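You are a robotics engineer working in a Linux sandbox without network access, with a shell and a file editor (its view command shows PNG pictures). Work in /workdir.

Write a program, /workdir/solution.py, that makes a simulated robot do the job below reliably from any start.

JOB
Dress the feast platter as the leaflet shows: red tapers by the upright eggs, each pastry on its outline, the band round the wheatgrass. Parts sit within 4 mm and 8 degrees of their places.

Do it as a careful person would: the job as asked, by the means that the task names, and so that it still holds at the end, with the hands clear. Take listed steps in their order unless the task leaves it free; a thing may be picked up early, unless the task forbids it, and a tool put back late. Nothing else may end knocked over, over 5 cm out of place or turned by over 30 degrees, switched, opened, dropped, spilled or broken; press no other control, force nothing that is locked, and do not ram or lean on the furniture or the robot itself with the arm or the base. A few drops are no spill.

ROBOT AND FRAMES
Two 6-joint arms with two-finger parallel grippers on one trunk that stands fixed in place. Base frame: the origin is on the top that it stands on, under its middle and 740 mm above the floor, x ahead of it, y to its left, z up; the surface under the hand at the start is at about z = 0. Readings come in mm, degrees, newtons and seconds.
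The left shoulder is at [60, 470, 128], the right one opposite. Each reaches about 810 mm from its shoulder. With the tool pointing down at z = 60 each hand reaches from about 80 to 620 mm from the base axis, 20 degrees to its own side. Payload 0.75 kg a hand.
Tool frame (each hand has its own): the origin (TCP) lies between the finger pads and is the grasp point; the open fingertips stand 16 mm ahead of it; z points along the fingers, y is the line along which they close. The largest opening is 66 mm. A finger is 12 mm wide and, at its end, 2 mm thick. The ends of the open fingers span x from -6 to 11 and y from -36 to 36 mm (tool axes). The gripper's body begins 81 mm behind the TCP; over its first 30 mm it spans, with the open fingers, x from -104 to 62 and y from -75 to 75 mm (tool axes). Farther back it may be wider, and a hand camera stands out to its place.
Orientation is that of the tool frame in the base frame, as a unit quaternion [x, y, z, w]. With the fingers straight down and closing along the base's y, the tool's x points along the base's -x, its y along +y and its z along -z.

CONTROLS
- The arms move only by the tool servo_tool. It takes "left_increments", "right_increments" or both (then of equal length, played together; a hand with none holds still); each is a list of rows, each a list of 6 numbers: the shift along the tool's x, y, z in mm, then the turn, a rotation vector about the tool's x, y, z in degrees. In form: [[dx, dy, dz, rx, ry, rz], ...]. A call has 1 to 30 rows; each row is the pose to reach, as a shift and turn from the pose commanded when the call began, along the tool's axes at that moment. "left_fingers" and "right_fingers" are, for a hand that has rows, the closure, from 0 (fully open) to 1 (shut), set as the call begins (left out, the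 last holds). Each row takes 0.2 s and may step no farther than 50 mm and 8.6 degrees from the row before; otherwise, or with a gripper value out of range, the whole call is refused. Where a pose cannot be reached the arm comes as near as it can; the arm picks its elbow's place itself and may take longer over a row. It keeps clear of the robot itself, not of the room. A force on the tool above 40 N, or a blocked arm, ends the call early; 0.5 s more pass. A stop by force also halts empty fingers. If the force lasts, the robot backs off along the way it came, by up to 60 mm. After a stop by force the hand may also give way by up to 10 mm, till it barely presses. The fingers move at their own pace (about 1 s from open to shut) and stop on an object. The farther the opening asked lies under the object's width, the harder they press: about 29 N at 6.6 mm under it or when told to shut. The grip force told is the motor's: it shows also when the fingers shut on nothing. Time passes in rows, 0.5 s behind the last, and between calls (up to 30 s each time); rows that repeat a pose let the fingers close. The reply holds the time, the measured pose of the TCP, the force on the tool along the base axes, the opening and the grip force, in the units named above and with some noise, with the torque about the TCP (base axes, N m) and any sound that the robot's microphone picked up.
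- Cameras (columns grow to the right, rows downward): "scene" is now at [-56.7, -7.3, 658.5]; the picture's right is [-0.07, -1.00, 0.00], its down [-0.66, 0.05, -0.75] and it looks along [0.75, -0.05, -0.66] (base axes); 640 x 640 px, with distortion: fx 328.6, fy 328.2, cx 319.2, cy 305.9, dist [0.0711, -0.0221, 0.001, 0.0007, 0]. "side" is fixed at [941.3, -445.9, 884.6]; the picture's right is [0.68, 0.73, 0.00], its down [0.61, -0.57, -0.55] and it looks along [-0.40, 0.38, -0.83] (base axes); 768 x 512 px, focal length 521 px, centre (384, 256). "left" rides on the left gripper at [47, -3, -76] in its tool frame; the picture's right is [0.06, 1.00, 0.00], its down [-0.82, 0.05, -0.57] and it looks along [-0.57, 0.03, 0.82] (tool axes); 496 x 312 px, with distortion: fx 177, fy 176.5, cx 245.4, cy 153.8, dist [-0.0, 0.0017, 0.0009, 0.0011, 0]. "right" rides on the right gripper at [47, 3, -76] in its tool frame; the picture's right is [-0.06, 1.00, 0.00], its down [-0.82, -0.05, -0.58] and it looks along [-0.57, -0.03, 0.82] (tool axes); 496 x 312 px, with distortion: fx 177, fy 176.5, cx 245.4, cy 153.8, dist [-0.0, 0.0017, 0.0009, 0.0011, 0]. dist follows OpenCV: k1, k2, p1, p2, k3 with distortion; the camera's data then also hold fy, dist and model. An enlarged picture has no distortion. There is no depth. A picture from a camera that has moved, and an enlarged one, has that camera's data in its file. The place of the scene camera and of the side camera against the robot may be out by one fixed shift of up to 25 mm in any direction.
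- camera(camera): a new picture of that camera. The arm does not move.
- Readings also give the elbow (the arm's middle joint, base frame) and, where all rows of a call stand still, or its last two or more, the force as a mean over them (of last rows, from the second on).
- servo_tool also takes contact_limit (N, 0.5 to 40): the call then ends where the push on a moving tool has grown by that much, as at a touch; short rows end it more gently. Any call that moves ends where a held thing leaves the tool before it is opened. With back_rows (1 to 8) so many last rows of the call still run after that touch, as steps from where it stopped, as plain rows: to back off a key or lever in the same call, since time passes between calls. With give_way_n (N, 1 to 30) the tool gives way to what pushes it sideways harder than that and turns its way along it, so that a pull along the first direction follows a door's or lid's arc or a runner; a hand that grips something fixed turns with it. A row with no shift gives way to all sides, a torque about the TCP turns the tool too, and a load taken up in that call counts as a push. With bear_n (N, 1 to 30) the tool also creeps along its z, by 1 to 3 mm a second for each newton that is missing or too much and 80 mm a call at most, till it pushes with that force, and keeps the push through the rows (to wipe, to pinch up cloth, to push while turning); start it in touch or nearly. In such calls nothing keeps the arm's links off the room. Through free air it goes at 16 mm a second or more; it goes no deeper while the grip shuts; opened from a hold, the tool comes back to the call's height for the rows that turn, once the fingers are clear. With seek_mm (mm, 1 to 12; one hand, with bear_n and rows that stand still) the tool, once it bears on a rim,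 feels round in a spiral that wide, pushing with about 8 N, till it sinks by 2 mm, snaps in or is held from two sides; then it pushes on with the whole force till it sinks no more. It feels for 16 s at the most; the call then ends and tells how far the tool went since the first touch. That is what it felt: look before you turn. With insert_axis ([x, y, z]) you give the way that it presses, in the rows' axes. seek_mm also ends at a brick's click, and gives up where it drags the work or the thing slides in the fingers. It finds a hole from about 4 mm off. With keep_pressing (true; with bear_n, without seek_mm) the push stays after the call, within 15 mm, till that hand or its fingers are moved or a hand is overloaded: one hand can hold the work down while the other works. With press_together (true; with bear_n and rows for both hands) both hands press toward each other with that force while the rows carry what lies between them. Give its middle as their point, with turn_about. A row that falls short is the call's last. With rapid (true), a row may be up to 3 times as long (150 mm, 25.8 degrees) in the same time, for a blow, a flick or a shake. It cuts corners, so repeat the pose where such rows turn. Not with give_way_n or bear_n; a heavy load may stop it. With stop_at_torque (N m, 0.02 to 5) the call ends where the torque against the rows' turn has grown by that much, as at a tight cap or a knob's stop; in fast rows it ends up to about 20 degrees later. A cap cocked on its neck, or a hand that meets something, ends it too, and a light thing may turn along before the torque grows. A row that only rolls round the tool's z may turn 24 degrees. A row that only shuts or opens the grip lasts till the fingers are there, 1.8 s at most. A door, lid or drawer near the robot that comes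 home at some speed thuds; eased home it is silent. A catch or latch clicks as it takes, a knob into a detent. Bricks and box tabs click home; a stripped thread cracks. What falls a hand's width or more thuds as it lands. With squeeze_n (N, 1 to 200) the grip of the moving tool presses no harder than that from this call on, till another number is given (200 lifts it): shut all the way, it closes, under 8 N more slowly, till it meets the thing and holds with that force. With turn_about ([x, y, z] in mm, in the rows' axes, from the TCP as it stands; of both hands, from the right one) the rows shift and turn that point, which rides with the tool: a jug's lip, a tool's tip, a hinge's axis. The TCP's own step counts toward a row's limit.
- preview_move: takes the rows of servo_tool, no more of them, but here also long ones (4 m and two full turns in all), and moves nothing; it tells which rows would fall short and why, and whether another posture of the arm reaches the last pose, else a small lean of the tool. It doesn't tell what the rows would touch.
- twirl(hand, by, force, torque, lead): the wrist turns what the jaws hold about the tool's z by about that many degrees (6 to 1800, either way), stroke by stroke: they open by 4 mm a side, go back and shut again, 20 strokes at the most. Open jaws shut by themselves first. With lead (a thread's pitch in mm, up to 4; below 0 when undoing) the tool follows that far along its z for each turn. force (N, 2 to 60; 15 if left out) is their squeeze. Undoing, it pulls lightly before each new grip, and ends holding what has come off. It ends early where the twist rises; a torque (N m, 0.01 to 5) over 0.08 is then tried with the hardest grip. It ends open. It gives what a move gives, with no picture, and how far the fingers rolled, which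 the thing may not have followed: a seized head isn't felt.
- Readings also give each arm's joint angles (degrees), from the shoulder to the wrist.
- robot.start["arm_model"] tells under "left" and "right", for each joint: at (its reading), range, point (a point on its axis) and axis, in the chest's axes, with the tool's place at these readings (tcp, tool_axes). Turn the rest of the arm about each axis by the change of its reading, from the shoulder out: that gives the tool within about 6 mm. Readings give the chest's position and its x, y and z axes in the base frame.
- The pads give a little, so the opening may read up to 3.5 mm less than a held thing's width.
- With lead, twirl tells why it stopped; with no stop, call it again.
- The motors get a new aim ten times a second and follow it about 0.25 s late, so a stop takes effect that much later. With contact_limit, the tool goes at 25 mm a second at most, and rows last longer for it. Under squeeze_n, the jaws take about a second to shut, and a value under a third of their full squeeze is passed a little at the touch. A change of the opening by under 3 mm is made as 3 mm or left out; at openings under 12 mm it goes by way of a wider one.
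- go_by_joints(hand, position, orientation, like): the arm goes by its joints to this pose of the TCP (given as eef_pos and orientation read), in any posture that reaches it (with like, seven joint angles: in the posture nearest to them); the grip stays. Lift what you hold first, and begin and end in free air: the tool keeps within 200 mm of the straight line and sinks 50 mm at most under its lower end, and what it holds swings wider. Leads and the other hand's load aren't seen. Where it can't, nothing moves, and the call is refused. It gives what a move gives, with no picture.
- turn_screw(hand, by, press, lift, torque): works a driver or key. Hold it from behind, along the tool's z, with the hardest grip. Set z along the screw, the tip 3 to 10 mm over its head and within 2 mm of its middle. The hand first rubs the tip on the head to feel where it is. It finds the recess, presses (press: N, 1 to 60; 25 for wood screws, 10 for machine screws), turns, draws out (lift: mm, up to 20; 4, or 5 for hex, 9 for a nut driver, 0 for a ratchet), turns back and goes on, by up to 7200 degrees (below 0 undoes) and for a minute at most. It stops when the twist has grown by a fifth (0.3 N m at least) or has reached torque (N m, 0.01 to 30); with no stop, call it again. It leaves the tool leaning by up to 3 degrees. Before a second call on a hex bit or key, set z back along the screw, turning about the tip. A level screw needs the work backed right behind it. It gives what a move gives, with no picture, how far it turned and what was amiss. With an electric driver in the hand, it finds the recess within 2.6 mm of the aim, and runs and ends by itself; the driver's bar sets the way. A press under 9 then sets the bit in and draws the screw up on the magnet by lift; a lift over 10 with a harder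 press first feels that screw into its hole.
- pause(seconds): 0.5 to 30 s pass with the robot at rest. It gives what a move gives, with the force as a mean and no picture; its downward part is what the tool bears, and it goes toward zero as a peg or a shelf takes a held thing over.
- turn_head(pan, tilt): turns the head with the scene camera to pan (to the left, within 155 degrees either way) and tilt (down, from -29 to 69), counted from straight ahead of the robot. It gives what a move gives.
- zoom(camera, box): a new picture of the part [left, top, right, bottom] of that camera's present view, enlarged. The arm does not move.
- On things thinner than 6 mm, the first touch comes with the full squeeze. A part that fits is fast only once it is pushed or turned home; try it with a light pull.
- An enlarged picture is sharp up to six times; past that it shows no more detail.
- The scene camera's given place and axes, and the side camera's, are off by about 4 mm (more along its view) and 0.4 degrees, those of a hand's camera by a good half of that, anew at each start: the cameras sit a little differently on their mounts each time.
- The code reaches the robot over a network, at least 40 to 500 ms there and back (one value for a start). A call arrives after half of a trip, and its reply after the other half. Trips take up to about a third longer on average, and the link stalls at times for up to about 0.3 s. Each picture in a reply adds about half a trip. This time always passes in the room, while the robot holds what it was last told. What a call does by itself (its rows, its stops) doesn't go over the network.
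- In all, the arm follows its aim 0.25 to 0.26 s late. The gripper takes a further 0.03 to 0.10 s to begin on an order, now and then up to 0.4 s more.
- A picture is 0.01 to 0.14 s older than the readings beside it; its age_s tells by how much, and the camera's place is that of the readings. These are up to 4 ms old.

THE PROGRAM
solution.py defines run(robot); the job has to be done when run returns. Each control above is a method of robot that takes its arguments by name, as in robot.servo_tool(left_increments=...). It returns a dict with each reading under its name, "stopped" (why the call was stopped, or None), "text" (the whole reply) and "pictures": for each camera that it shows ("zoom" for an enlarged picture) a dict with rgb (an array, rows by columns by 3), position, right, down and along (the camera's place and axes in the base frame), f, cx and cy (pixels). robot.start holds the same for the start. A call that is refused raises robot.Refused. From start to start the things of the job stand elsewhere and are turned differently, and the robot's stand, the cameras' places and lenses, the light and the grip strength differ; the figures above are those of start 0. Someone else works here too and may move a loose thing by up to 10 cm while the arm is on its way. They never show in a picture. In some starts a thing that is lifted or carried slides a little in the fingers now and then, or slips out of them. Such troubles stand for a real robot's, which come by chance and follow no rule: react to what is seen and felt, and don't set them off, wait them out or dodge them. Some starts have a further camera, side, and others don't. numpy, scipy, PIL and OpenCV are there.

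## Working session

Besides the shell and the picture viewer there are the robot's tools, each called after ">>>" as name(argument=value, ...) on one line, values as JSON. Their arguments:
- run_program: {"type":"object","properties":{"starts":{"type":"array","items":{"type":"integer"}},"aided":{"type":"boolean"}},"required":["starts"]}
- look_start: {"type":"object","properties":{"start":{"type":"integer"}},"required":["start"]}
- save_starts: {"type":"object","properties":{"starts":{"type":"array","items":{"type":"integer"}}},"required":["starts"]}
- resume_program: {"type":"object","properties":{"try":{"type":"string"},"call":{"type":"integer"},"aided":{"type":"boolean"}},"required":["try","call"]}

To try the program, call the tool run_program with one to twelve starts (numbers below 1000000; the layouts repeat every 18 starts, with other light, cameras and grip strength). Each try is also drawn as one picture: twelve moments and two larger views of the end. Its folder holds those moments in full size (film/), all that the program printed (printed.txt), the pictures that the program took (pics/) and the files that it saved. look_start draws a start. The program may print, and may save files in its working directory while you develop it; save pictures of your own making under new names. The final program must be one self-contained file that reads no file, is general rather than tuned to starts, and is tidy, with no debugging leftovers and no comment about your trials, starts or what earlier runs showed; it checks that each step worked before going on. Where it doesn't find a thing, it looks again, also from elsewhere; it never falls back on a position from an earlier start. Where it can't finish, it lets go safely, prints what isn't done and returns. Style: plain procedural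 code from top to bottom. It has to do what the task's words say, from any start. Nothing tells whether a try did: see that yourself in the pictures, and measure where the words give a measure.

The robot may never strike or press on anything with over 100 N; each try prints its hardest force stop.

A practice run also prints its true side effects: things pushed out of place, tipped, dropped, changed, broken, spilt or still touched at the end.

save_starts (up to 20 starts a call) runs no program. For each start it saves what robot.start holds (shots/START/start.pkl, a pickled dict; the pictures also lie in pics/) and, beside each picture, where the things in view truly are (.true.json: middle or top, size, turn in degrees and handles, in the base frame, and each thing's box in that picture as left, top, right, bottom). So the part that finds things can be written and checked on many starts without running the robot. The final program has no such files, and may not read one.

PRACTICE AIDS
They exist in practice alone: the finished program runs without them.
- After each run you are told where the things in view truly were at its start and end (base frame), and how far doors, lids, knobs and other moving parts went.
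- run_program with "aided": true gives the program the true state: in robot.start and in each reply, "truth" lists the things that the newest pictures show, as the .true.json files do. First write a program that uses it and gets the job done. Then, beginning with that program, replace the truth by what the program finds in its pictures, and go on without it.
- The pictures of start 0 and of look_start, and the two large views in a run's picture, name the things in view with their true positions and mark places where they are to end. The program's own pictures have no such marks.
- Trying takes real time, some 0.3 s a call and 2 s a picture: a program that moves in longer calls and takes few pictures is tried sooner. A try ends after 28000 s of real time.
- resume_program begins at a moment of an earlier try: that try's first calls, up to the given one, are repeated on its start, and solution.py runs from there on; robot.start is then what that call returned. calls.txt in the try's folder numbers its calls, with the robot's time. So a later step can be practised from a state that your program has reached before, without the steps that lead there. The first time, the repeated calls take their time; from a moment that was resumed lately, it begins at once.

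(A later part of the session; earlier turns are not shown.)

```bash
cd /workdir; cat src/p2_see.py src/p3a_models.py
```

```text
# ---------------------------------------------------------------- pictures

def given_pose(picture):
    axes = np.array([picture["right"], picture["down"], picture["along"]], float).T
    return frame(picture["position"], Rotation.from_matrix(axes).as_matrix())


def camera_pose(camera):
    return WORLD["scene"] if camera == "scene" else tool(camera) @ ARM[camera]["mount"]


def project(view, points):
    local = apply(inv(view["pose"]), points)
    return local[..., :2] / np.maximum(local[..., 2:], 1) * view["f"] + view["centre"]


def rays(view, pixels):
    local = (np.asarray(pixels, float) - view["centre"]) / view["f"]
    return unit(np.concatenate([local, np.ones(local.shape[:-1] + (1,))], -1) @ view["pose"][:3, :3].T)


def at_height(view, pixels, height):
    """The points at that height which the pixels show."""
    ray, eye = rays(view, pixels), view["pose"][:3, 3]
    return eye + ray * (height - eye[2]) / np.minimum(ray[..., 2:], -1e-3)


def sample(image, pixels):
    """Interpolated values at the pixels, not-a-number outside the picture."""
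    flat = pixels.reshape(-1, 2).astype(np.float32) - 0.5
    grid = np.pad(flat, ((0, 1000 - len(flat) % 1000), (0, 0))).reshape(-1, 1000, 2)
    values = cv2.remap(image, grid[..., 0], grid[..., 1], cv2.INTER_LINEAR, borderValue=(np.nan,) * 4)
    return values.reshape((-1,) + image.shape[2:])[:len(flat)].reshape(pixels.shape[:-1] + image.shape[2:])


def look(robot, camera, points=None):
    """An enlarged picture that takes in the given points, or the whole view."""
    lens = LENS[camera]
    size = np.array(lens["rgb"].shape[1::-1], float)
    middle, part = size / 2, 1.0
    if points is not None:
        local = apply(inv(camera_pose(camera)), points)
        flat = np.clip(local[:, :2] / np.maximum(local[:, 2:], 10), -1.6, 1.6)
        k1, k2 = np.asarray(lens.get("dist", (0, 0)))[:2]
        square = np.sum(flat ** 2, 1, keepdims=True)
        pixels = np.clip(flat * (1 + k1 * square + k2 * square ** 2) * lens["f"] + [lens["cx"], lens["cy"]], 0, size)
        part = np.clip(np.max(np.ptp(pixels, axis=0) / size), 1 / 6, 1)
        middle = np.clip((pixels.min(0) + pixels.max(0)) / 2, part * size / 2, size - part * size / 2)
    box = np.r_[middle - part * size / 2, middle + part * size / 2].round().astype(int).tolist()
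    return as_view(camera, robot.zoom(camera=camera, box=box)["pictures"]["zoom"])


def as_view(camera, picture):
    view = dict(camera=camera, image=picture["rgb"].astype(np.float32) * LENS[camera]["gain"], f=picture["f"],
                centre=np.array([picture["cx"], picture["cy"]]), pose=WORLD["scene"], arms=arm_bodies(camera))
    if camera != "scene":
        view["q"] = link_angles(camera, given_pose(picture) @ inv(ARM[camera]["given_mount"]))
        view["tool"] = tool_at(camera, view["q"])
        view["pose"] = view["tool"] @ ARM[camera]["mount"]
    return view


def around(centre, radius, low=0.0, high=0.0):
    """Points that span an upright cylinder, to aim a picture at."""
    return np.vstack([circle(radius, low, 12), circle(radius, high, 12)]) + [centre[0], centre[1], 0]


def top_view(view, centre, half, height, scale):
    """The picture laid flat at a height: columns run along x, rows along y."""
    ticks = np.arange(-half, half + scale / 2, scale)
    x, y = np.meshgrid(centre[0] + ticks, centre[1] + ticks)
    return sample(view["image"], project(view, np.stack([x, y, np.full(x.shape, height)], -1)))


def edge_points(corners, spacing):
    """Points along a closed anticlockwise outline, and its outward normals there."""
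    points, normals = [], []
    for a, b in zip(corners, np.roll(corners, -1, 0)):
        count = max(1, int(norm(b - a) / spacing))
        points += [a + (b - a) * (k + 0.5) / count for k in range(count)]
        normals += [unit(np.r_[b[1] - a[1], a[0] - b[0], np.zeros(len(a) - 2)])] * count
    return np.array(points), np.array(normals)


def peak_offset(score, offsets):
    """Where each row of scores peaks, between the samples, and how high."""
    k = np.argmax(score[:, 1:-1], 1) + 1
    before, top, after = (score[np.arange(len(k)), k + n] for n in (-1, 0, 1))
    nudge = np.clip(0.5 * (before - after) / np.minimum(before - 2 * top + after, -1e-6), -1, 1)
    return offsets[k] + nudge * (offsets[1] - offsets[0]), top, k


# ---------------------------------------------------------------- the platter

FLOOR = 5.0
DIAMOND_MARK = np.array([[86.2, 0, 0], [122, -21.8, 0], [157.8, 0, 0], [122, 21.8, 0]])
MOON_MARK = np.array([[105.6 + 39 * np.cos(a), 37.3 * np.sin(a), 0] for a in np.radians(np.arange(-90, 91, 7.5))])
MARKS = ([apply(turn("z", a), DIAMOND_MARK) for a in range(30, 360, 60)]
         + [apply(turn("z", a), MOON_MARK) for a in range(0, 360, 120)])
MARK_POINTS, MARK_NORMALS = (np.vstack(part) for part in zip(*[edge_points(mark, 2.5) for mark in MARKS]))


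def warmth(colours):
    """Nought on white and grey, high on copper."""
    return (colours[..., 0] - colours[..., 2]) / (colours[..., 0] + colours[..., 2] + 10)


def mark_edges(view, platter, reach):
    """Find the white outlines' edges near where they are expected."""
    points, normals = apply(platter, MARK_POINTS), MARK_NORMALS @ platter[:3, :3].T
    pixels = project(view, points)
    along = unit(project(view, points + np.cross([0, 0, 0.5], normals)) - pixels)
    across = along[:, ::-1] * [1, -1]
    across *= np.sign(np.sum(across * (project(view, points + 0.5 * normals) - pixels), 1))[:, None]
    offsets = np.arange(-reach - 3, reach + 3.01, 0.5)
    colours = np.nan_to_num(sample(view["image"], pixels[:, None] + across[:, None] * offsets[:, None]))
    warm, lit = warmth(colours), colours[..., 0] > 45
    step = warm[:, 12:] - warm[:, :-12]
    fitting = (warm[:, :-12] < 0.2) & (step > 0.09) & lit[:, :-12] & lit[:, 12:]
    drop = colours[:, 5:-7, 2] - colours[:, 7:-5, 2]
    found, strength, k = peak_offset(drop * cv2.dilate(np.uint8(fitting), np.ones((1, 3))), offsets[6:-6])
    good = (strength > 12) & fitting[np.arange(len(k)), k]
    glare = colours[np.arange(len(k)), k + 12, 2] / (colours[np.arange(len(k)), k, 2] + 1)
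    return good, pixels + across * found[:, None], across, np.clip(glare, 0, 1.2)


def fit_marks(view, platter, spread, reaches):
    """Adjust the platter's pose to one picture; returns it, its information and the edges that agree."""
    start, bias = platter, np.zeros(3)
    prior = np.diag(1 / np.r_[spread, 0.3, 0.3, 1.0] ** 2)
    for reach in reaches:
        good, found, across, glare = mark_edges(view, platter, reach)
        if good.sum() < 12:
            return start, prior[:6, :6], 0
        for _ in range(3):
            def misfit(change):
                wider, blur, shine = bias + change[6:]
                pixels = project(view, apply(platter @ from_row(change[:6]), MARK_POINTS + wider * MARK_NORMALS))
                return (np.sum((pixels - found) * across, 1) + blur + shine * glare)[good]
            error, slope = jacobian(misfit, 9)
            weight = 1 / (0.3 * (1 + (4 * error / reach) ** 2)) ** 2
            information = slope.T @ (slope * weight[:, None]) + prior
            gone = np.r_[to_row(inv(start) @ platter), bias]
            change = -np.linalg.solve(information, slope.T @ (weight * error) + prior @ gone)
            platter, bias = platter @ from_row(change[:6]), bias + change[6:]
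    return platter, inv(inv(information)[:6, :6]), int(np.sum(np.abs(error) < 0.8))


def search_platter(view, centre, half, yaws):
    """The platter's rough pose, by matching its pattern over a wide area."""
    image = np.nan_to_num(top_view(view, centre, half + 180, FLOOR, 3))
    lit, warm = np.float32(image[..., 0] > 45), np.clip(warmth(image), 0.03, 0.55)
    weight = cv2.GaussianBlur(lit, (0, 0), 9) + 1e-3
    flat = lit * (cv2.GaussianBlur(warm * lit, (0, 0), 9) / weight - warm)
    flat /= np.sqrt(cv2.GaussianBlur(flat ** 2, (0, 0), 9) / weight) + 0.05
    best = (-np.inf, None)
    for yaw in yaws:
        pattern = np.zeros((121, 121), np.float32)
        cv2.circle(pattern, (60, 60), 59, 0.4, -1)
        cv2.circle(pattern, (60, 60), 55, -0.4, -1)
        for mark in MARKS:
            cv2.fillPoly(pattern, [np.int32((apply(turn("z", yaw), mark)[:, :2] / 3 + 60) * 16)], 1.0, shift=4)
        _, score, _, at = cv2.minMaxLoc(cv2.matchTemplate(flat, pattern, cv2.TM_CCORR))
        if score > best[0]:
            best = (score, shift(*(np.asarray(centre[:2]) - half + 3 * np.array(at)), FLOOR) @ turn("z", yaw))
    return best[1]


def balance(camera, view, platter):
    """Set the camera's colour gains so that the outlines come out an even white."""
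    colours = sample(view["image"], project(view, apply(platter, MARK_POINTS - 5 * MARK_NORMALS)))
    colours = colours[(warmth(colours) < 0.25) & (colours[:, 0] > 60)]
    LENS[camera]["gain"] = LENS[camera]["gain"] * np.float32(200 / np.median(colours, 0))


def level_world(robot):
    """Find the platter and correct the scene camera's pose so that the platter lies level on the table."""
    centre = np.array([510.0, 0])
    for half in (180, 300):
        view = look(robot, "scene", around(centre, half + 150))
        platter = search_platter(view, centre, half, range(-60, 60, 3))
        view = look(robot, "scene", around(platter[:3, 3], 185))
        platter, _, count = fit_marks(view, platter, [10, 10, 20, 1, 1, 3], (16, 10, 6, 3))
        if count > 150:
            break
    else:
        raise Trouble("the platter was not found")
    balance("scene", view, platter)
    view = look(robot, "scene", around(platter[:3, 3], 170))
    platter = fit_marks(view, platter, [10, 10, 20, 1, 1, 3], (4, 2, 2))[0]
    level = shift(*platter[:2, 3], FLOOR) @ turn("z", heading(platter[:3, 0]))
    WORLD.update(scene=level @ inv(platter) @ WORLD["scene"], platter=level)


# ---------------------------------------------------------------- what the things look like

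def saturation(colours):
    return (colours[..., 0] - colours[..., 2]) / (colours[..., 0] + 12)


def hue(colours):
    """Nought on red and grey, one on yellow."""
    return (colours[..., 1] - colours[..., 2]) / np.maximum(colours[..., 0] - colours[..., 2], 0.14 * colours[..., 0] + 8)


def ramp(values, low, high):
    return np.clip((values - low) / (high - low), 0, 1)


def redness(colours):
    return ramp((colours[..., 0] - 2.6 * colours[..., 1] + 1.6 * colours[..., 2]) / (colours[..., 0] + 20), 0.05, 0.4)


def not_red(colours):
    return 1 - redness(colours)


def yellowness(colours):
    return ramp(saturation(colours), 0.45, 0.7) * ramp(hue(colours), 0.55, 0.68) * ramp(hue(colours), 1.15, 0.95)


def greenness(colours):
    """High on grass, half as high on the soil under it."""
    green = (colours[..., 1] - np.maximum(colours[..., 0], colours[..., 2])) / (colours[..., 1] + 8)
    return 0.6 * ramp(green, -0.05, 0.15) + 0.6 * ramp(colours[..., 2], 110, 35)


def whiteness(colours):
    return 1.5 * ramp(np.abs(saturation(colours)), 0.45, 0.08) * ramp(colours[..., 0], 40, 80)


def bakedness(colours):
    return ramp(saturation(colours), 0.42, 0.66) * ramp(hue(colours), 0.1, 0.22) * ramp(hue(colours), 0.72, 0.62)


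def glaze(colours):
    return ramp(colours[..., 0] - colours[..., 2], 50, 140) * ramp(hue(colours), 0.66, 0.56) * ramp(hue(colours), 0.2, 0.3)


def paleness(colours):
    return ramp(saturation(colours), 0.68, 0.42) * ramp(colours[..., 0], 40, 80)


def creaminess(colours):
    return 8 * np.clip(hue(colours), 0.45, 0.8) * (colours[..., 0] > colours[..., 1])


def darkness(colours):
    return -2.5 * np.log(np.maximum(colours[..., 2], 0) + 10)


def copper(colours):
    return ramp(saturation(colours), 0.42, 0.62)


def lathe(profile, count=32):
    return np.vstack([circle(radius, height, count) for radius, height in profile])


def box(xs, ys, zs):
    return np.array(list(itertools.product(xs, ys, zs)), float)


def balls(centres, radius):
    return np.c_[centres, np.full(len(centres), float(radius))]


def part(points, tint, count=None, depth=2.5, normals=None):
    """A convex body, or with normals a flat mark, whose tint is stronger inside its outline than outside."""
    return dict(points=points, tint=tint, count=count or len(points), depth=depth, normals=normals)


def model(parts, cover, solid=None, **facts):
    """Parts are what is seen of a thing, cover is the balls that others keep clear of, solid what hides others."""
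    solid = [parts[0]["points"]] if solid is None else solid
    body = np.vstack(solid)
    ways = np.vstack([unit(lathe([(1, -1), (1, 0), (1, 1)], 12)), [[0, 0, -1], [0, 0, 1]]])
    return dict(parts=parts, balls=np.vstack(cover), body=body, middle=(body.min(0) + body.max(0)) / 2,
                radius=norm(np.ptp(body, axis=0)) / 2, hulls=[np.c_[ways, -(ways @ p.T).max(1)] for p in solid], **facts)


def herringbone():
    points, normals = [], []
    for row, slope, count in ((-6, 1, 8), (0, -1, 8), (6, 1, 6)):
        along, across = unit(np.array([[5, 4 * slope, 0], [-4 * slope, 5, 0]]))
        for y, run, side in itertools.product(np.arange(count) * 4 - 2 * count + 2, (-1.7, 1.7), (-1, 1)):
            points.append([row, y, 20.7] + run * along + 0.7 * side * across)
            normals.append(side * across)
    return part(np.array(points), darkness, depth=0.65, normals=np.array(normals))


def taper_model(tint):
    stick = lathe([(5.8, 0), (5.8, 80.2), (3.1, 87.5)], 16)
    return model([part(stick, tint, 48), part(stick[16:], tint, 24)],
                 [balls(box([0], [0], range(4, 90, 6)), 6.7)], count=3, hand="right", width=12)


LATITUDES = np.radians(np.linspace(-90, 90, 21))
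EGG = lathe(zip(20.3 * np.cos(LATITUDES) * (1 - 0.06 * np.sin(LATITUDES)),
                np.maximum(26.3 + 27.6 * np.sin(LATITUDES), 0)), 24)
POT, GRASS = lathe([(23.5, 0), (28.5, 33), (28.5, 35.5)]), lathe([(23.2, 36), (22.5, 89)], 24)
DIAMOND = edge_points(np.array([[33.0, 0, 0], [0, 20, 0], [-33, 0, 0], [0, -20, 0]]), 4.5)[0]
PRISM = np.vstack([[[33, 0, z], [0, 20, z], [-33, 0, z], [0, -20, z]] for z in (0.0, 20.5)])
HALF_DISC = np.array([[35.7 * np.cos(a) - 15, 34.7 * np.sin(a), 0] for a in LATITUDES])
DOME = np.vstack([HALF_DISC * scale + [x, 0, z] for scale, x, z in ((1, 0, 11.5), (0.82, -0.8, 17), (0.58, -1, 20.5))])
CRUST = edge_points(HALF_DISC[::2] * 0.92, 4.5)[0]
SHEET = np.array([[x, y, z] for x, z in ((0, 0), (-144, 263), (-149, 261)) for y in (-210, 210)], float)
STAND = edge_points(np.array([[0.0, -210, 2], [0, 210, 2], [-190, 210, 2], [-190, -210, 2]]), 8)
BOARD_TOP, BOARD_HALF = 10.0, np.array([144.0, 119.0])
PLATE = lathe([(161, -FLOOR), (167.7, 12)], 72)
KINDS = {
    "pot": model([part(GRASS, greenness, 48), part(POT[32:], whiteness, 48), part(POT, whiteness, 32)],
                 [balls(lathe([(19.5, 6), (21, 14), (22.5, 22), (23, 30)], 20), 6),
                  balls(lathe([(12, z) for z in (44, 55, 66, 77, 88)], 8), 12.5)], [POT, GRASS],
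                 count=1, hand="right", width=57),
    "band": model([part(lathe([(28.25, 0), (28.25, 17)]), redness, 64, 1.7),
                   *[part(circle(24.8, z, 32), not_red, 24, 1.7) for z in (0, 17)]],
                  [balls(lathe([(24.8, 4), (24.8, 14)], 30), 4)], count=1, hand="right", width=56.5),
    "red taper": taper_model(redness),
    "yellow taper": taper_model(yellowness),
    "egg": model([part(EGG, redness, 64)], [[[0, 0, 19, 19.5], [0, 0, 25, 21.2], [0, 0, 32, 19.3], [0, 0, 38, 16]]],
                 count=3, hand="right", width=42),
    "pakhlava": model([part(PRISM, bakedness, 48), part(PRISM[4:], glaze, 32),
                       part(lathe([(5.2, 21.5), (5.7, 24), (2, 27.5)], 12), paleness, 24)],
                      [balls(np.vstack([DIAMOND * 0.88 + [0, 0, z] for z in (5, 12, 18)]), 2.8), [[0, 0, 16, 12]]],
                      count=6, hand="left", width=34.2),
    "shekerbura": model([herringbone(), part(DOME, creaminess, 48)],
                        [balls(np.vstack([CRUST + [0, 0, 5], CRUST + [0, 0, 12], CRUST * 0.7 + [0, 0, 18]]), 3.4),
                         balls(box([1], [-12, 0, 12], [10]), 11)], [np.vstack([HALF_DISC, DOME])],
                        count=3, hand="left", width=36),
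    "cup": model([], [balls(lathe([(21.5, 6), (21.5, 16.5)], 22), 4)], [lathe([(25, 0), (25, 20)], 12)]),
    "holder": model([], [balls(circle(8, 7.5, 8), 5)], [lathe([(12, 0), (12, 12)], 12)]),
    "ring": model([], [balls(lathe([(20.5, 8), (20.5, 17.5)], 24), 3)], [lathe([(23.5, 0), (23.5, 20)], 12)]),
    "socket": model([], [balls(lathe([(6.5, 7), (6.5, 13)], 8), 3.5)], [lathe([(9.5, 0), (9.5, 16)], 12)]),
    "collar": model([], [balls(circle(26.5, 4, 24), 3.5)], [lathe([(28.5, 0), (28.5, 6.5)], 12)]),
    "platter": model([part(PLATE, copper, 120), part(MARK_POINTS[::2], whiteness, None, 2.5, MARK_NORMALS[::2])],
                     [balls(circle(165, 9.5, 190), 3)], [PLATE * [1, 1, 0]]),
    "board": model([part(box(BOARD_HALF[0] * np.array([-1, 1]), [-BOARD_HALF[1], BOARD_HALF[1]], [BOARD_TOP]),
                         creaminess, 160, 3)], [np.zeros((0, 4))]),
    "leaflet": model([part(STAND[0][STAND[0][:, 0] < -15], whiteness, None, 3, STAND[1][STAND[0][:, 0] < -15])],
                     [balls(box([-146 * t], range(-195, 200, 26), [263 * t]), 20) for t in np.linspace(0.03, 0.96, 12)],
                     [SHEET]),
    "tea things": model([], [balls(box([-150, -110, -70], range(215, 400, 40), [35]), 45),
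                             balls(box([-150], range(250, 400, 30), [80]), 40),
                             balls(box(range(20, 230, 35), range(215, 400, 35), [5]), 32)],
                        [box([-190, -30], [160, 400], [0, 10])]),
}
LOOSE = ("pot", "red taper", "yellow taper", "band", "egg", "pakhlava", "shekerbura")
PASTRIES = ("pakhlava", "shekerbura")
```

```bash
cd /workdir; cat src/p3b_fit.py src/p3c_world.py
```

```text
# ---------------------------------------------------------------- fitting outlines

STEP = np.array([0.2, 0.3, 0.3, 0.2, 0, -0.2, -0.3, -0.3, -0.2])


def outline(view, pose, piece, count):
    """Points round a part's outline in the picture, with their pixels and outward normals."""
    points = apply(pose, piece["points"])
    pixels = project(view, points)
    if piece["normals"] is not None:
        ahead = np.cross(pose[:3, 2], piece["normals"] @ pose[:3, :3].T)
        return points, pixels, unit((project(view, points + 0.2 * ahead) - pixels)[:, ::-1] * [-1, 1])
    order = cv2.convexHull(pixels.astype(np.float32), returnPoints=False)[:, 0]
    order = np.r_[order, order[0]]
    sides = np.diff(pixels[order], axis=0)
    run = np.r_[0, np.cumsum(norm(sides, axis=1) + 1e-6)]
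    along = (np.arange(count) + 0.5) / count * run[-1]
    k = np.searchsorted(run, along) - 1
    share = ((along - run[k]) / (run[k + 1] - run[k]))[:, None]
    rim = points[order[k]] * (1 - share) + points[order[k + 1]] * share
    return rim, project(view, rim), unit(sides[k, ::-1] * [1, -1])


def middle_of(kind, pose):
    return apply(pose, KINDS[kind]["middle"])


def look_alike(kind, other):
    """Whether the other thing makes this one's outline hard to tell, even from behind it."""
    theirs, mine = KINDS[other]["parts"], KINDS[kind]["parts"]
    return kind in LOOSE and (theirs[0]["tint"] is mine[0]["tint"] if theirs else other in ("socket", "ring"))


def blockers(view, kind, pose, others):
    """Faces of the bodies that may hide a thing's outline from the camera."""
    eye, found = view["pose"][:3, 3], list(view["arms"])
    ray = middle_of(kind, pose) - eye
    for other in others:
        its_pose, towards = other["pose"], middle_of(other["kind"], other["pose"]) - eye
        scale = min(1, 0.6 * norm(ray) / norm(towards)) if look_alike(kind, other["kind"]) else 1
        nearest = ray * np.clip(scale * towards @ ray / (ray @ ray), 0, 1)
        if norm(scale * towards - nearest) < KINDS[kind]["radius"] + KINDS[other["kind"]]["radius"]:
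            its_pose = frame(eye, scale * np.eye(3)) @ frame(-eye) @ its_pose
            found += [planes @ inv(its_pose) for planes in KINDS[other["kind"]]["hulls"]]
    return found


def behind(eye, points, bodies):
    """Which points lie behind one of the convex bodies, seen from the eye."""
    covered = np.zeros(len(points), bool)
    for planes in bodies:
        start, end = planes[:, :3] @ eye + planes[:, 3], points @ planes[:, :3].T + planes[:, 3]
        crossing = start / np.where(np.abs(start - end) < 1e-9, 1e-9, start - end)
        enter = np.where(start > 0, np.where(end > 0, 1.0, crossing), 0).max(1)
        covered |= enter < np.where((start <= 0) & (end > 0), crossing, 1).min(1)
    return covered


def hidden(view, points, bodies):
    pixels = project(view, points)
    outside = np.any((pixels < 3) | (pixels > np.array(view["image"].shape[1::-1]) - 3), 1)
    return outside | behind(view["pose"][:3, 3], points, bodies)


def find_edges(view, pose, piece, reach, bodies):
    """Look across a part's outline, within reach mm, for the place where its tint falls off."""
    rim, pixels, normals = outline(view, pose, piece, piece["count"])
    scale, reach = view["f"] / norm(rim.mean(0) - view["pose"][:3, 3]), min(reach, 2 * piece["depth"] ** 1.6)
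    width = max(0.9 / scale, 0.4 + 0.12 * reach)
    offsets = np.arange(-reach - 1.7 * width, reach + 1.8 * width, width / 3) * scale
    lines = pixels[:, None] + normals[:, None] * offsets[:, None]
    colours = sum(sample(view["image"], lines + k * normals[:, None, ::-1] * [1, -1]) for k in (-1.2, 0, 1.2)) / 3
    values = piece["tint"](np.nan_to_num(colours)) + 0 * colours[..., 0]
    steps, contrast = (np.nan_to_num(sliding_window_view(row, 9, 1) @ STEP) for row in (values, colours))
    steps *= ramp(norm(contrast, axis=-1), 4, 14)
    nearness = 1 / (1 + 0.5 * (offsets[4:-4] / (reach * scale)) ** 2)
    found, strength, _ = peak_offset(steps * nearness, offsets[4:-4])
    clear = ~hidden(view, rim, bodies)
    return dict(points=apply(inv(pose), rim), pixels=pixels + normals * found[:, None], normals=normals, clear=clear,
                strength=clear * ramp(strength, 0.1, 0.45), scale=np.full(len(rim), scale))


def all_edges(view, pose, parts, reach, bodies):
    edges = [find_edges(view, pose, piece, reach, bodies) for piece in parts]
    return dict({key: np.concatenate([edge[key] for edge in edges]) for key in edges[0]},
                view={key: view[key] for key in ("camera", "pose", "f", "centre")})


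def edge_errors(edges, pose):
    """How far, in mm, the outline at this pose lies from the edges found."""
    return np.sum((project(edges["view"], apply(pose, edges["points"])) - edges["pixels"]) * edges["normals"],
                  1) / edges["scale"]


def agreement(edges, pose):
    """The share of the visible outline that the picture bears out."""
    return np.sum(edges["strength"] * ramp(np.abs(edge_errors(edges, pose)), 1.2, 0.15)) / max(edges["clear"].sum(), 1)


def height_over_ground(kind, pose):
    points = apply(pose, KINDS[kind]["body"])
    return np.min(points[:, 2] - ground(points))


def belief(kind, guess, doubt, axes=np.eye(3), resting=False):
    """What is expected of a pose before looking: a function that gives its surprise."""
    def surprise(pose):
        tilt = (pose[:3, :3] @ guess[:3, :3].T)[[2, 0, 1, 1, 2, 0], [1, 2, 0, 2, 0, 1]]
        change = np.r_[(middle_of(kind, pose) - middle_of(kind, guess)) @ axes, 28.65 * (tilt[:3] - tilt[3:]) @ axes]
        return np.r_[change / doubt, [height_over_ground(kind, pose) / 0.4] if resting else []]
    return surprise


def adjust(kind, pose, sightings, surprise, reach, slack=(0.01,)):
    """The pose that best meets the edges of one or more pictures.

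    Each picture may be shifted by its slack, and may show the thing a little stouter or thinner.
    """
    drift, centre = np.zeros((len(sightings), 4)), frame(KINDS[kind]["middle"])
    spread = np.c_[slack, slack, slack, np.full(len(slack), 0.4)]
    weight = np.concatenate([edges["strength"] / (0.3 + 1.2 / edges["scale"]) ** 2 for edges in sightings])
    for _ in range(2 * len(sightings)):
        def misfit(change):
            trial, drifts = pose @ centre @ from_row(change[:6]) @ inv(centre), drift + change[6:].reshape(-1, 4)
            errors = [edge_errors(edges, frame(off[:3]) @ trial) + off[3] for edges, off in zip(sightings, drifts)]
            return np.concatenate(errors + [surprise(trial), (drifts / spread).ravel()])
        error, slope = jacobian(misfit, 6 + drift.size)
        trust = np.r_[weight / (1 + (2.5 * error[:len(weight)] / reach) ** 2) ** 2, np.ones(len(error) - len(weight))]
        change = -np.linalg.solve(slope.T @ (slope * trust[:, None]), slope.T @ (trust * error))
        pose, drift = pose @ centre @ from_row(change[:6]) @ inv(centre), drift + change[6:].reshape(-1, 4)
    return pose


def straightened(view, points, grain, border):
    """The picture round the points at grain mm a pixel; the scene camera's as if it looked straight down."""
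    pose = frame(view["pose"][:3, 3]) @ turn("x", 180) if view["camera"] == "scene" else view["pose"]
    small = dict(pose=pose, f=np.median(apply(inv(pose), points)[:, 2]) / grain, centre=np.zeros(2))
    pixels = np.clip(project(small, points), -2 * small["f"], 2 * small["f"])
    small["centre"] = border - pixels.min(0)
    grid = np.stack(np.meshgrid(*[np.arange(int(size) + 2 * border) + 0.5 for size in np.ptp(pixels, axis=0)]), -1)
    blur = 0.4 * grain * view["f"] / norm(points.mean(0) - pose[:3, 3])
    return dict(small, image=sample(cv2.GaussianBlur(view["image"], (0, 0), blur),
                                    project(view, pose[:3, 3] + 100 * rays(small, grid))))


def candidates(view, parts, poses, span, grain, taken=()):
    """Shift each rough pose about by span mm to where the picture resembles the thing; best first."""
    spots, half = np.array([apply(pose, parts[0]["points"].mean(0)) for pose in poses]), int(span / grain)
    small = straightened(view, np.vstack([apply(pose, piece["points"]) for pose in poses for piece in parts]),
                         grain, half + 12)
    image = small["image"]
    free = np.ones(image.shape[:2], np.float32)
    for other in taken:
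        for piece in KINDS[other["kind"]]["parts"]:
            if piece["normals"] is None and piece["tint"] is not not_red:
                cv2.fillConvexPoly(free, np.int32(outline(small, other["pose"], piece, 32)[1]), np.nan)
    windows = [sliding_window_view(np.pad(piece["tint"](np.nan_to_num(image)) * free + 0 * image[..., 0], half,
                                          constant_values=np.nan), (2 * half + 1,) * 2) for piece in parts]
    found = []
    for pose, spot in zip(poses, spots):
        score, count = 0, 0
        for piece, window in zip(parts, windows):
            _, pixels, normals = outline(small, pose, piece, piece["count"] // 2)
            inner, outer = (np.clip(np.int32(pixels + way * piece["depth"] / grain * normals), 0,
                                    np.array(image.shape[1::-1]) - 1).T for way in (-1, 1))
            steps = np.clip(window[inner[1], inner[0]] - window[outer[1], outer[0]], -0.5, 0.5)
            score, count = score + np.nansum(steps, 0), count + len(pixels)
        for row, column in np.argwhere((score == cv2.dilate(score, np.ones((9, 9)))) & (score > 0.06 * count)):
            there = at_height(small, project(small, spot) + [column - half, row - half], spot[2])
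            found.append((score[row, column] / count, frame(there - spot) @ pose))
    return [pose for _, pose in sorted(found, key=lambda item: -item[0])]


def sight(view, kind, guesses, span, expect, others, parts=None):
    """Fit a thing to one picture from the best of some guesses; expect gives the belief that goes with a guess."""
    parts = parts or KINDS[kind]["parts"]
    bodies = blockers(view, kind, guesses[0], others)
    rough = span and candidates(view, parts, guesses, span, min(piece["depth"] for piece in parts) / 1.6)
    best = dict(kind=kind, agreement=0.0, view=view)
    for pose in (rough or guesses[:1])[:3]:
        surprise = expect(pose)
        for reach in (4, 2.5, 1.5, 1.2):
            edges = all_edges(view, pose, parts, reach, bodies)
            pose = adjust(kind, pose, [edges], surprise, reach)
        if agreement(edges, pose) >= best["agreement"]:
            best.update(pose=pose, agreement=agreement(edges, pose), edges=edges, visible=edges["clear"].mean())
        if best["agreement"] > 0.8:
            break
    return best


# ---------------------------------------------------------------- keeping track of the table

STRIPS = (-570, -430, -290, -150, -10, 110, 230, 360, 480)
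# For a thing in a fitting: how high it sits, the height on it at which it is held, and its play there.
SEATS = {("egg", "cup"): (3.3, 25, 4), ("egg", "ring"): (2, 25, 0.6), ("band", "pot"): (36, 0, 2.5),
         ("pot", "collar"): (0, 3, 0.5), ("red taper", "socket"): (0, 7, 0.4), ("yellow taper", "socket"): (0, 7, 0.4)}
LIKENESS = {"pot": 0.27, "red taper": 0.5, "yellow taper": 0.47, "band": 0.36, "egg": 0.5, "pakhlava": 0.45,
            "shekerbura": 0.42, "platter": 0.4}


def ground(points, margin=0.0):
    """Height of the table, board or platter under the points."""
    height = np.where(norm(points[..., :2] - WORLD["platter"][:2, 3], axis=-1) < 163 + margin, FLOOR, 0.0)
    for board in WORLD["boards"]:
        inside = np.all(np.abs((points - board[:3, 3]) @ board[:3, :2]) < BOARD_HALF + margin, -1)
        height = np.where(inside, BOARD_TOP, height)
    return height


def on_platter(pose, platter=None):
    return norm(pose[:2, 3] - (WORLD["platter"] if platter is None else platter)[:2, 3]) < 160


def scenery(*but):
    """All that stands on the table, but for the given things and those in a hand."""
    platter = WORLD["platter"]
    fittings = ([dict(kind="platter", pose=platter), dict(kind="collar", pose=platter)]
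                + [dict(kind="ring", pose=platter @ turn("z", a) @ shift(122)) for a in (60, 180, 300)]
                + [dict(kind="socket", pose=platter @ turn("z", a) @ shift(65)) for a in range(0, 360, 60)])
    but += tuple(ARM[hand]["held"] for hand in HANDS)
    return [thing for thing in WORLD["fixed"] + fittings + WORLD["things"] if not any(thing is one for one in but)]


def placed_balls(kind, pose):
    return np.c_[apply(pose, KINDS[kind]["balls"][:, :3]), KINDS[kind]["balls"][:, 3]]


def obstacles(*but):
    return np.vstack([placed_balls(thing["kind"], thing["pose"]) for thing in scenery(*but)])


def seat(kind, pose):
    """Where the thing sits in a fitting: its point that is held there, where that belongs, and the play."""
    for other in scenery() if kind == "egg" or pose[2, 2] > 0.9 else ():
        if (kind, other["kind"]) in SEATS:
            height, held_at, play = SEATS[kind, other["kind"]]
            place = apply(other["pose"], [0, 0, height + held_at])
            if norm((apply(pose, [0, 0, held_at]) - place)[:2]) < (13 if kind in ("egg", "band") else 8):
                return [0, 0, held_at], place, play
    return None


def downhill(kind, pose):
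    """The way that the ground falls away under a pastry, or nothing where it is flat."""
    ring = circle(38, 0, 36)
    heights = ground(ring + pose[:3, 3])
    return heading(-heights @ ring) if kind in PASTRIES and np.ptp(heights) > 5 else None


def resting(kind, pose):
    if downhill(kind, pose) is not None:
        return pose
    fitting = seat(kind, pose)
    return shift(z=fitting[1][2] - apply(pose, fitting[0])[2] if fitting else -height_over_ground(kind, pose)) @ pose


def slid(view, kind, pose, rise):
    """The pose that lies so much higher and looks the same from this camera."""
    ray = middle_of(kind, pose) - view["pose"][:3, 3]
    return frame(ray * rise / min(ray[2], -1)) @ pose


def set_down(view, kind, pose):
    for _ in range(2):
        pose = slid(view, kind, pose, resting(kind, pose)[2, 3] - pose[2, 3])
    return resting(kind, pose)


def flat_sight(view, kind, guesses, span, others=(), parts=None):
    return sight(view, kind, guesses, span, lambda pose: belief(kind, pose, [9, 9, 0.01, 0.01, 0.01, 4]), others, parts)


def find_furniture(robot):
    """Find the leaflet's stand and both boards, and with them the holders, cups and tea things."""
    found = []
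    for kind, x, y, yaws in (("leaflet", 290, 0, range(-30, 31, 2)), ("board", 490, 290, range(-10, 11)),
                             ("board", 490, -350, range(-10, 11))):
        for span in (110, 220):
            view = look(robot, "scene", around((x - 100 * (kind == "leaflet"), y), 150 + span))
            seen = flat_sight(view, kind, [shift(x, y) @ turn("z", yaw) for yaw in yaws], span, found[:1])
            if seen["agreement"] > 0.25:
                break
        else:
            raise Trouble(f"the {kind} was not found")
        found.append(seen)
    leaflet, left, right = (seen["pose"] for seen in found)
    WORLD["boards"] = [left, right]
    WORLD["fixed"] = ([dict(kind="leaflet", pose=leaflet), dict(kind="tea things", pose=left)]
                      + [dict(kind="cup", pose=right @ shift(100, y, BOARD_TOP)) for y in (-78, 0, 78)]
                      + [dict(kind="holder", pose=right @ shift(x, y - 1, BOARD_TOP))
                         for x in (-114, -61) for y in (-75, 0, 75)])


def leanings(view, kind, pose):
    """The pose, or for a pastry by a board's edge the ways that it may lie on, against or beside the board."""
    way, found = downhill(kind, pose), []
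    level = frame(pose[:3, 3]) @ turn("z", heading(pose[:3, 0]))
    for tilt, lowest in () if way is None else ((0, BOARD_TOP), (0, 0), (9, 0), (18, 0), (27, 0)):
        lean = spun(kind, level, [tilt], turn("z", way)[:3, :3], "y")[0]
        lean = slid(view, kind, lean, lowest - apply(lean, KINDS[kind]["body"])[:, 2].min())
        if (ground(lean[:3, 3], 3 if lowest else -5) > FLOOR) == (lowest > 0):
            found.append(lean)
    return found or [pose]


def resting_belief(kind, pose):
    """What is expected of a thing that rests somewhere about this pose."""
    if downhill(kind, pose) is not None:
        return belief(kind, pose, [8, 8, 1.5, 4, 4, 15])
    if seat(kind, pose):
        (point, place, play), rough = seat(kind, pose), belief(kind, pose, [8, 8, 8, 4, 4, 15])
        return lambda trial: np.r_[rough(trial), (apply(trial, point) - place) / [play, play, 0.7]]
    tilt = 1.0 if pose[2, 2] > 0.999 and not on_platter(pose) else 4.0
    return belief(kind, pose, [8, 8, 8, tilt, tilt, 15], resting=True)


def resting_sight(view, kind, guesses, span, others):
    return sight(view, kind, [set_down(view, kind, guess) for guess in guesses], span,
                 lambda pose: resting_belief(kind, set_down(view, kind, pose)), others)


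def convincing(seen, share=1.0, visible=0.25):
    return seen["agreement"] > share * LIKENESS[seen["kind"]] and seen["visible"] > visible


def spun(kind, pose, angles, axes=np.eye(3), axis="z"):
    """The pose turned about its middle by each of the angles."""
    pivot = frame(middle_of(kind, pose), axes)
    return [pivot @ turn(axis, angle) @ inv(pivot) @ pose for angle in angles]


def attitudes(kind, fallen):
    """The ways a thing may rest."""
    if kind in PASTRIES:
        return [turn("z", yaw) for yaw in range(0, 180 if kind == "pakhlava" else 360, 15)]
    lying = [turn("z", yaw) @ turn("y", {"egg": 101, "pot": 97}.get(kind, 90))
             for yaw in range(0, 360, 10 if "taper" in kind else 20)]
    return [np.eye(4)] + lying * (fallen or kind == "egg")


def missing(kind):
    return KINDS[kind]["count"] - sum(thing["kind"] == kind for thing in WORLD["things"])


def overlaps(kind, pose, allowed):
    """Whether a thing at this pose would lie inside one that is known."""
    mine = placed_balls(kind, pose)
    for other in WORLD["things"]:
        if norm(other["pose"][:3, 3] - pose[:3, 3]) < 130 and {kind, other["kind"]} != {"pot", "band"}:
            theirs = placed_balls(other["kind"], other["pose"])
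            if np.min(norm(mine[:, None, :3] - theirs[:, :3], axis=-1) - mine[:, 3:] - theirs[:, 3]) < -allowed:
                return True
    return False


def framed(view, kind, pose):
    return not hidden(view, apply(pose, KINDS[kind]["body"]), []).any()


def search(view, kind, centres, fallen):
    """Add the things of this kind that show near the centres and are not known yet."""
    tint = KINDS[kind]["parts"][0]["tint"]
    level = [shift(z=7 - apply(pose, KINDS[kind]["body"])[:, 2].min()) @ pose for pose in attitudes(kind, fallen)]
    poses = [frame([*centre, 0] - middle_of(kind, pose) * [1, 1, 0]) @ pose for centre in centres for pose in level]
    rough = candidates(view, [piece for piece in KINDS[kind]["parts"] if piece["normals"] is None], poses, 65, 1.5,
                       [thing for thing in WORLD["things"] if KINDS[thing["kind"]]["parts"][0]["tint"] is tint])
    rough = [pose for pose in rough[:400] if framed(view, kind, pose)]
    failures = 0
    while rough and missing(kind) and failures < 4:
        alike = [norm(middle_of(kind, pose) - middle_of(kind, rough[0])) < 14 for pose in rough]
        here, rough = list(itertools.compress(rough, alike)), [pose for pose, same in zip(rough, alike) if not same]
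        if kind in PASTRIES:
            tries = [(spun(kind, here[0], range(0, 180 if kind == "pakhlava" else 360, 6)), 13)]
        else:
            tries = [(spun(kind, pose, (0, -7, 7)), 5) for upright in (True, False)
                     for pose in [pose for pose in here if (pose[2, 2] > 0.7) == upright][:2]]
        if overlaps(kind, here[0], 8):
            continue
        seen = max((resting_sight(view, kind, [lean for guess in guesses for lean in leanings(view, kind, guess)],
                                  span, scenery()) for guesses, span in tries),
                   key=lambda seen: seen["agreement"] + 0.12 * seen["pose"][2, 2])
        if convincing(seen) and not overlaps(kind, seen["pose"], 5.5):
            WORLD["things"].append(seen)
        else:
            failures += 1


def forget(thing):
    WORLD["things"] = [other for other in WORLD["things"] if other is not thing]


def recheck(view):
    """Confirm, follow or forget each known thing that the picture should show."""
    for thing in [thing for thing in scenery() if thing["kind"] in LOOSE and framed(view, thing["kind"], thing["pose"])]:
        kind, pose, others = thing["kind"], thing["pose"], scenery(thing)
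        edges = all_edges(view, pose, KINDS[kind]["parts"], 1.2, blockers(view, kind, pose, others))
        if edges["clear"].mean() < 0.3:
            continue
        borne, thing["view"] = agreement(edges, pose), view
        if borne < 1.3 * LIKENESS[kind]:
            seen = resting_sight(view, kind, spun(kind, pose, (0, -6, 6)), 8, others)
            if convincing(seen, 0.9) and seen["agreement"] > borne + 0.12:
                thing.update(seen)
            elif borne < 0.55 * LIKENESS[kind] and edges["clear"].mean() > 0.45:
                forget(thing)


def move_platter(pose):
    for thing in scenery():
        if thing["kind"] in LOOSE and on_platter(thing["pose"]):
            thing["pose"] = pose @ inv(WORLD["platter"]) @ thing["pose"]
    WORLD["platter"] = pose


def find_platter(robot, wide=True):
    """Follow the platter, with what lies on it; returns the picture, or nothing where it is not found nearby."""
    for span, yaws in ((10, (0, -3, 3)), (140, range(-56, 57, 4)))[:1 + wide]:
        for _ in range(2):
            before = WORLD["platter"]
            view = look(robot, "scene", around(before[:3, 3], 165 + span, 0, 60))
            others = [thing for thing in scenery() if thing["kind"] != "platter"]
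            seen = flat_sight(view, "platter", spun("platter", before, yaws), span, others)
            if seen["agreement"] < LIKENESS["platter"] * (0.6 if span > 10 else 1):
                break
            move_platter(shift(*seen["pose"][:2, 3], FLOOR) @ turn("z", heading(seen["pose"][:3, 0])))
            if span == 10:
                return view
            span, yaws = 10, (0, -3, 3)
    if wide:
        raise Trouble("the platter was not found")
    return None


def survey(robot, everywhere=False):
    """Check the platter and the side of the table that is worked from next; look all over for whatever is missing."""
    views = {}

    def strip(y):
        if y not in views:
            views[y] = look(robot, "scene", box([335, 735], [y - 105, y + 105], [0, 70]))
            recheck(views[y])
        return views[y]

    recheck(find_platter(robot))
    for thing in WORLD["things"]:
        if not on_platter(thing["pose"]) and (everywhere or thing["kind"] in next_step()):
            strip(min(STRIPS, key=lambda y: abs(y - thing["pose"][1, 3]) - 60 * (y in views)))
    for fallen, kind in itertools.product((False, True), LOOSE):
        home = 300 if KINDS[kind]["hand"] == "left" else -350
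        for y in sorted(STRIPS, key=lambda y: abs(y - home)):
            if missing(kind) and abs(y - home) < 500 and not (fallen and kind in ("egg", *PASTRIES)):
                search(strip(y), kind, [(x, y + side) for x in (385, 495, 605, 705) for side in (-40, 40)], fallen)


def inspect(robot, hand, thing):
    """Refine a resting thing's pose with the hand's camera; returns whether it is still there."""
    kind, pose, others = thing["kind"], thing["pose"], scenery(thing)
    view = look(robot, hand, around(middle_of(kind, pose), KINDS[kind]["radius"] + 8, 0, 2 * middle_of(kind, pose)[2]))
    families = [spun(kind, lean, (0, -6, 6)) for lean in leanings(thing["view"], kind, pose)]
    if kind == "egg":
        ways = [set_down(thing["view"], kind, frame(middle_of(kind, pose) - middle_of(kind, way)) @ way)
                for way in attitudes(kind, True)]
        families += [ways[:1], ways[1:]]
    best = (-np.inf, None, None)
    for guesses in families:
        close = resting_sight(view, kind, guesses, 9, others)
        far = resting_sight(thing["view"], kind, [close["pose"]], 9, others)
        apart = norm(middle_of(kind, close["pose"]) - middle_of(kind, far["pose"]))
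        score = close["agreement"] + far["agreement"] - apart / 12
        if convincing(close, 0.85) and apart < 7 and score > best[0]:
            best = (score, close, far)
    if best[1] is not None:
        thing["pose"] = merged(kind, [seen for seen in best[1:] if convincing(seen, 0.85)],
                               resting_belief(kind, resting(kind, best[1]["pose"])), hand)
    return best[1] is not None


def merged(kind, sightings, surprise, trusted):
    """One pose from the sightings of a hand's camera and of the scene camera, true to the trusted one."""
    slack = [0.25 if seen["view"]["camera"] == trusted else 0.8 for seen in sightings]
    pose = sightings[0]["pose"]
    for reach in (12, 4, 2):
        pose = adjust(kind, pose, [seen["edges"] for seen in sightings], surprise, reach, slack)
    return pose


FIRM, SLACK = [1, 0.7, 1, 1, 1.2, 1.5], [3, 1, 3, 2, 6, 3]


def sight_held(view, kind, poses, span, doubt, grip):
    return sight(view, kind, poses, span, lambda rough: belief(kind, rough, doubt, grip[:3, :3]), scenery())


def support(sightings):
    """The share of all visible outline that the pictures bear out."""
    return np.average([seen["agreement"] for seen in sightings], weights=[seen["visible"] + 0.01 for seen in sightings])


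def has_slid(robot, hand, measure):
    """Look whether the held thing has moved in the fingers and, if asked, measure how it sits there."""
    thing, grip = ARM[hand]["held"], tool(hand)
    kind, pose, pivot = thing["kind"], grip @ thing["in_hand"], grip @ frame(PAD)
    span = middle_of(kind, pose) + (KINDS[kind]["radius"] + 6) * box(*[(-0.8, 0.8)] * 3)
    views = [look(robot, camera, span) for camera in (("scene",) if kind == "pot" else (hand, "scene")[:1 + measure])]
    sightings, slid = [sight_held(view, kind, [pose], 0, FIRM, grip) for view in views], False
    if support(sightings) < 1.3 * LIKENESS[kind] and sightings[0]["visible"] > 0.3:
        guesses = [pivot @ turn("y", angle) @ inv(pivot) @ pose for angle in sorted(range(-42, 43, 6), key=abs)]
        guesses += spun(kind, pose, range(-48, 49, 6), pose[:3, :3]) if kind in PASTRIES else []
        first = max((sight_held(views[0], kind, guesses[:count], reach, SLACK, grip) for count, reach in ((3, 5), (99, 16))),
                    key=lambda seen: seen["agreement"] * min(seen["visible"], sightings[0]["visible"]))
        again = [first] + [sight_held(view, kind, [first["pose"]], 5, SLACK, grip) for view in views[1:]]
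        if convincing(first, 0.85) and support(again) > support(sightings) + (0.12 if measure else 0.28):
            sightings, slid = again, True
    sightings = [seen for seen in sightings if convincing(seen, 0.7, 0.15)]
    if sightings and measure:
        pose = merged(kind, sightings, belief(kind, pose, SLACK if slid else FIRM, grip[:3, :3]), "scene")
    thing["pose"], thing["in_hand"] = pose, inv(grip) @ pose
    return slid
```

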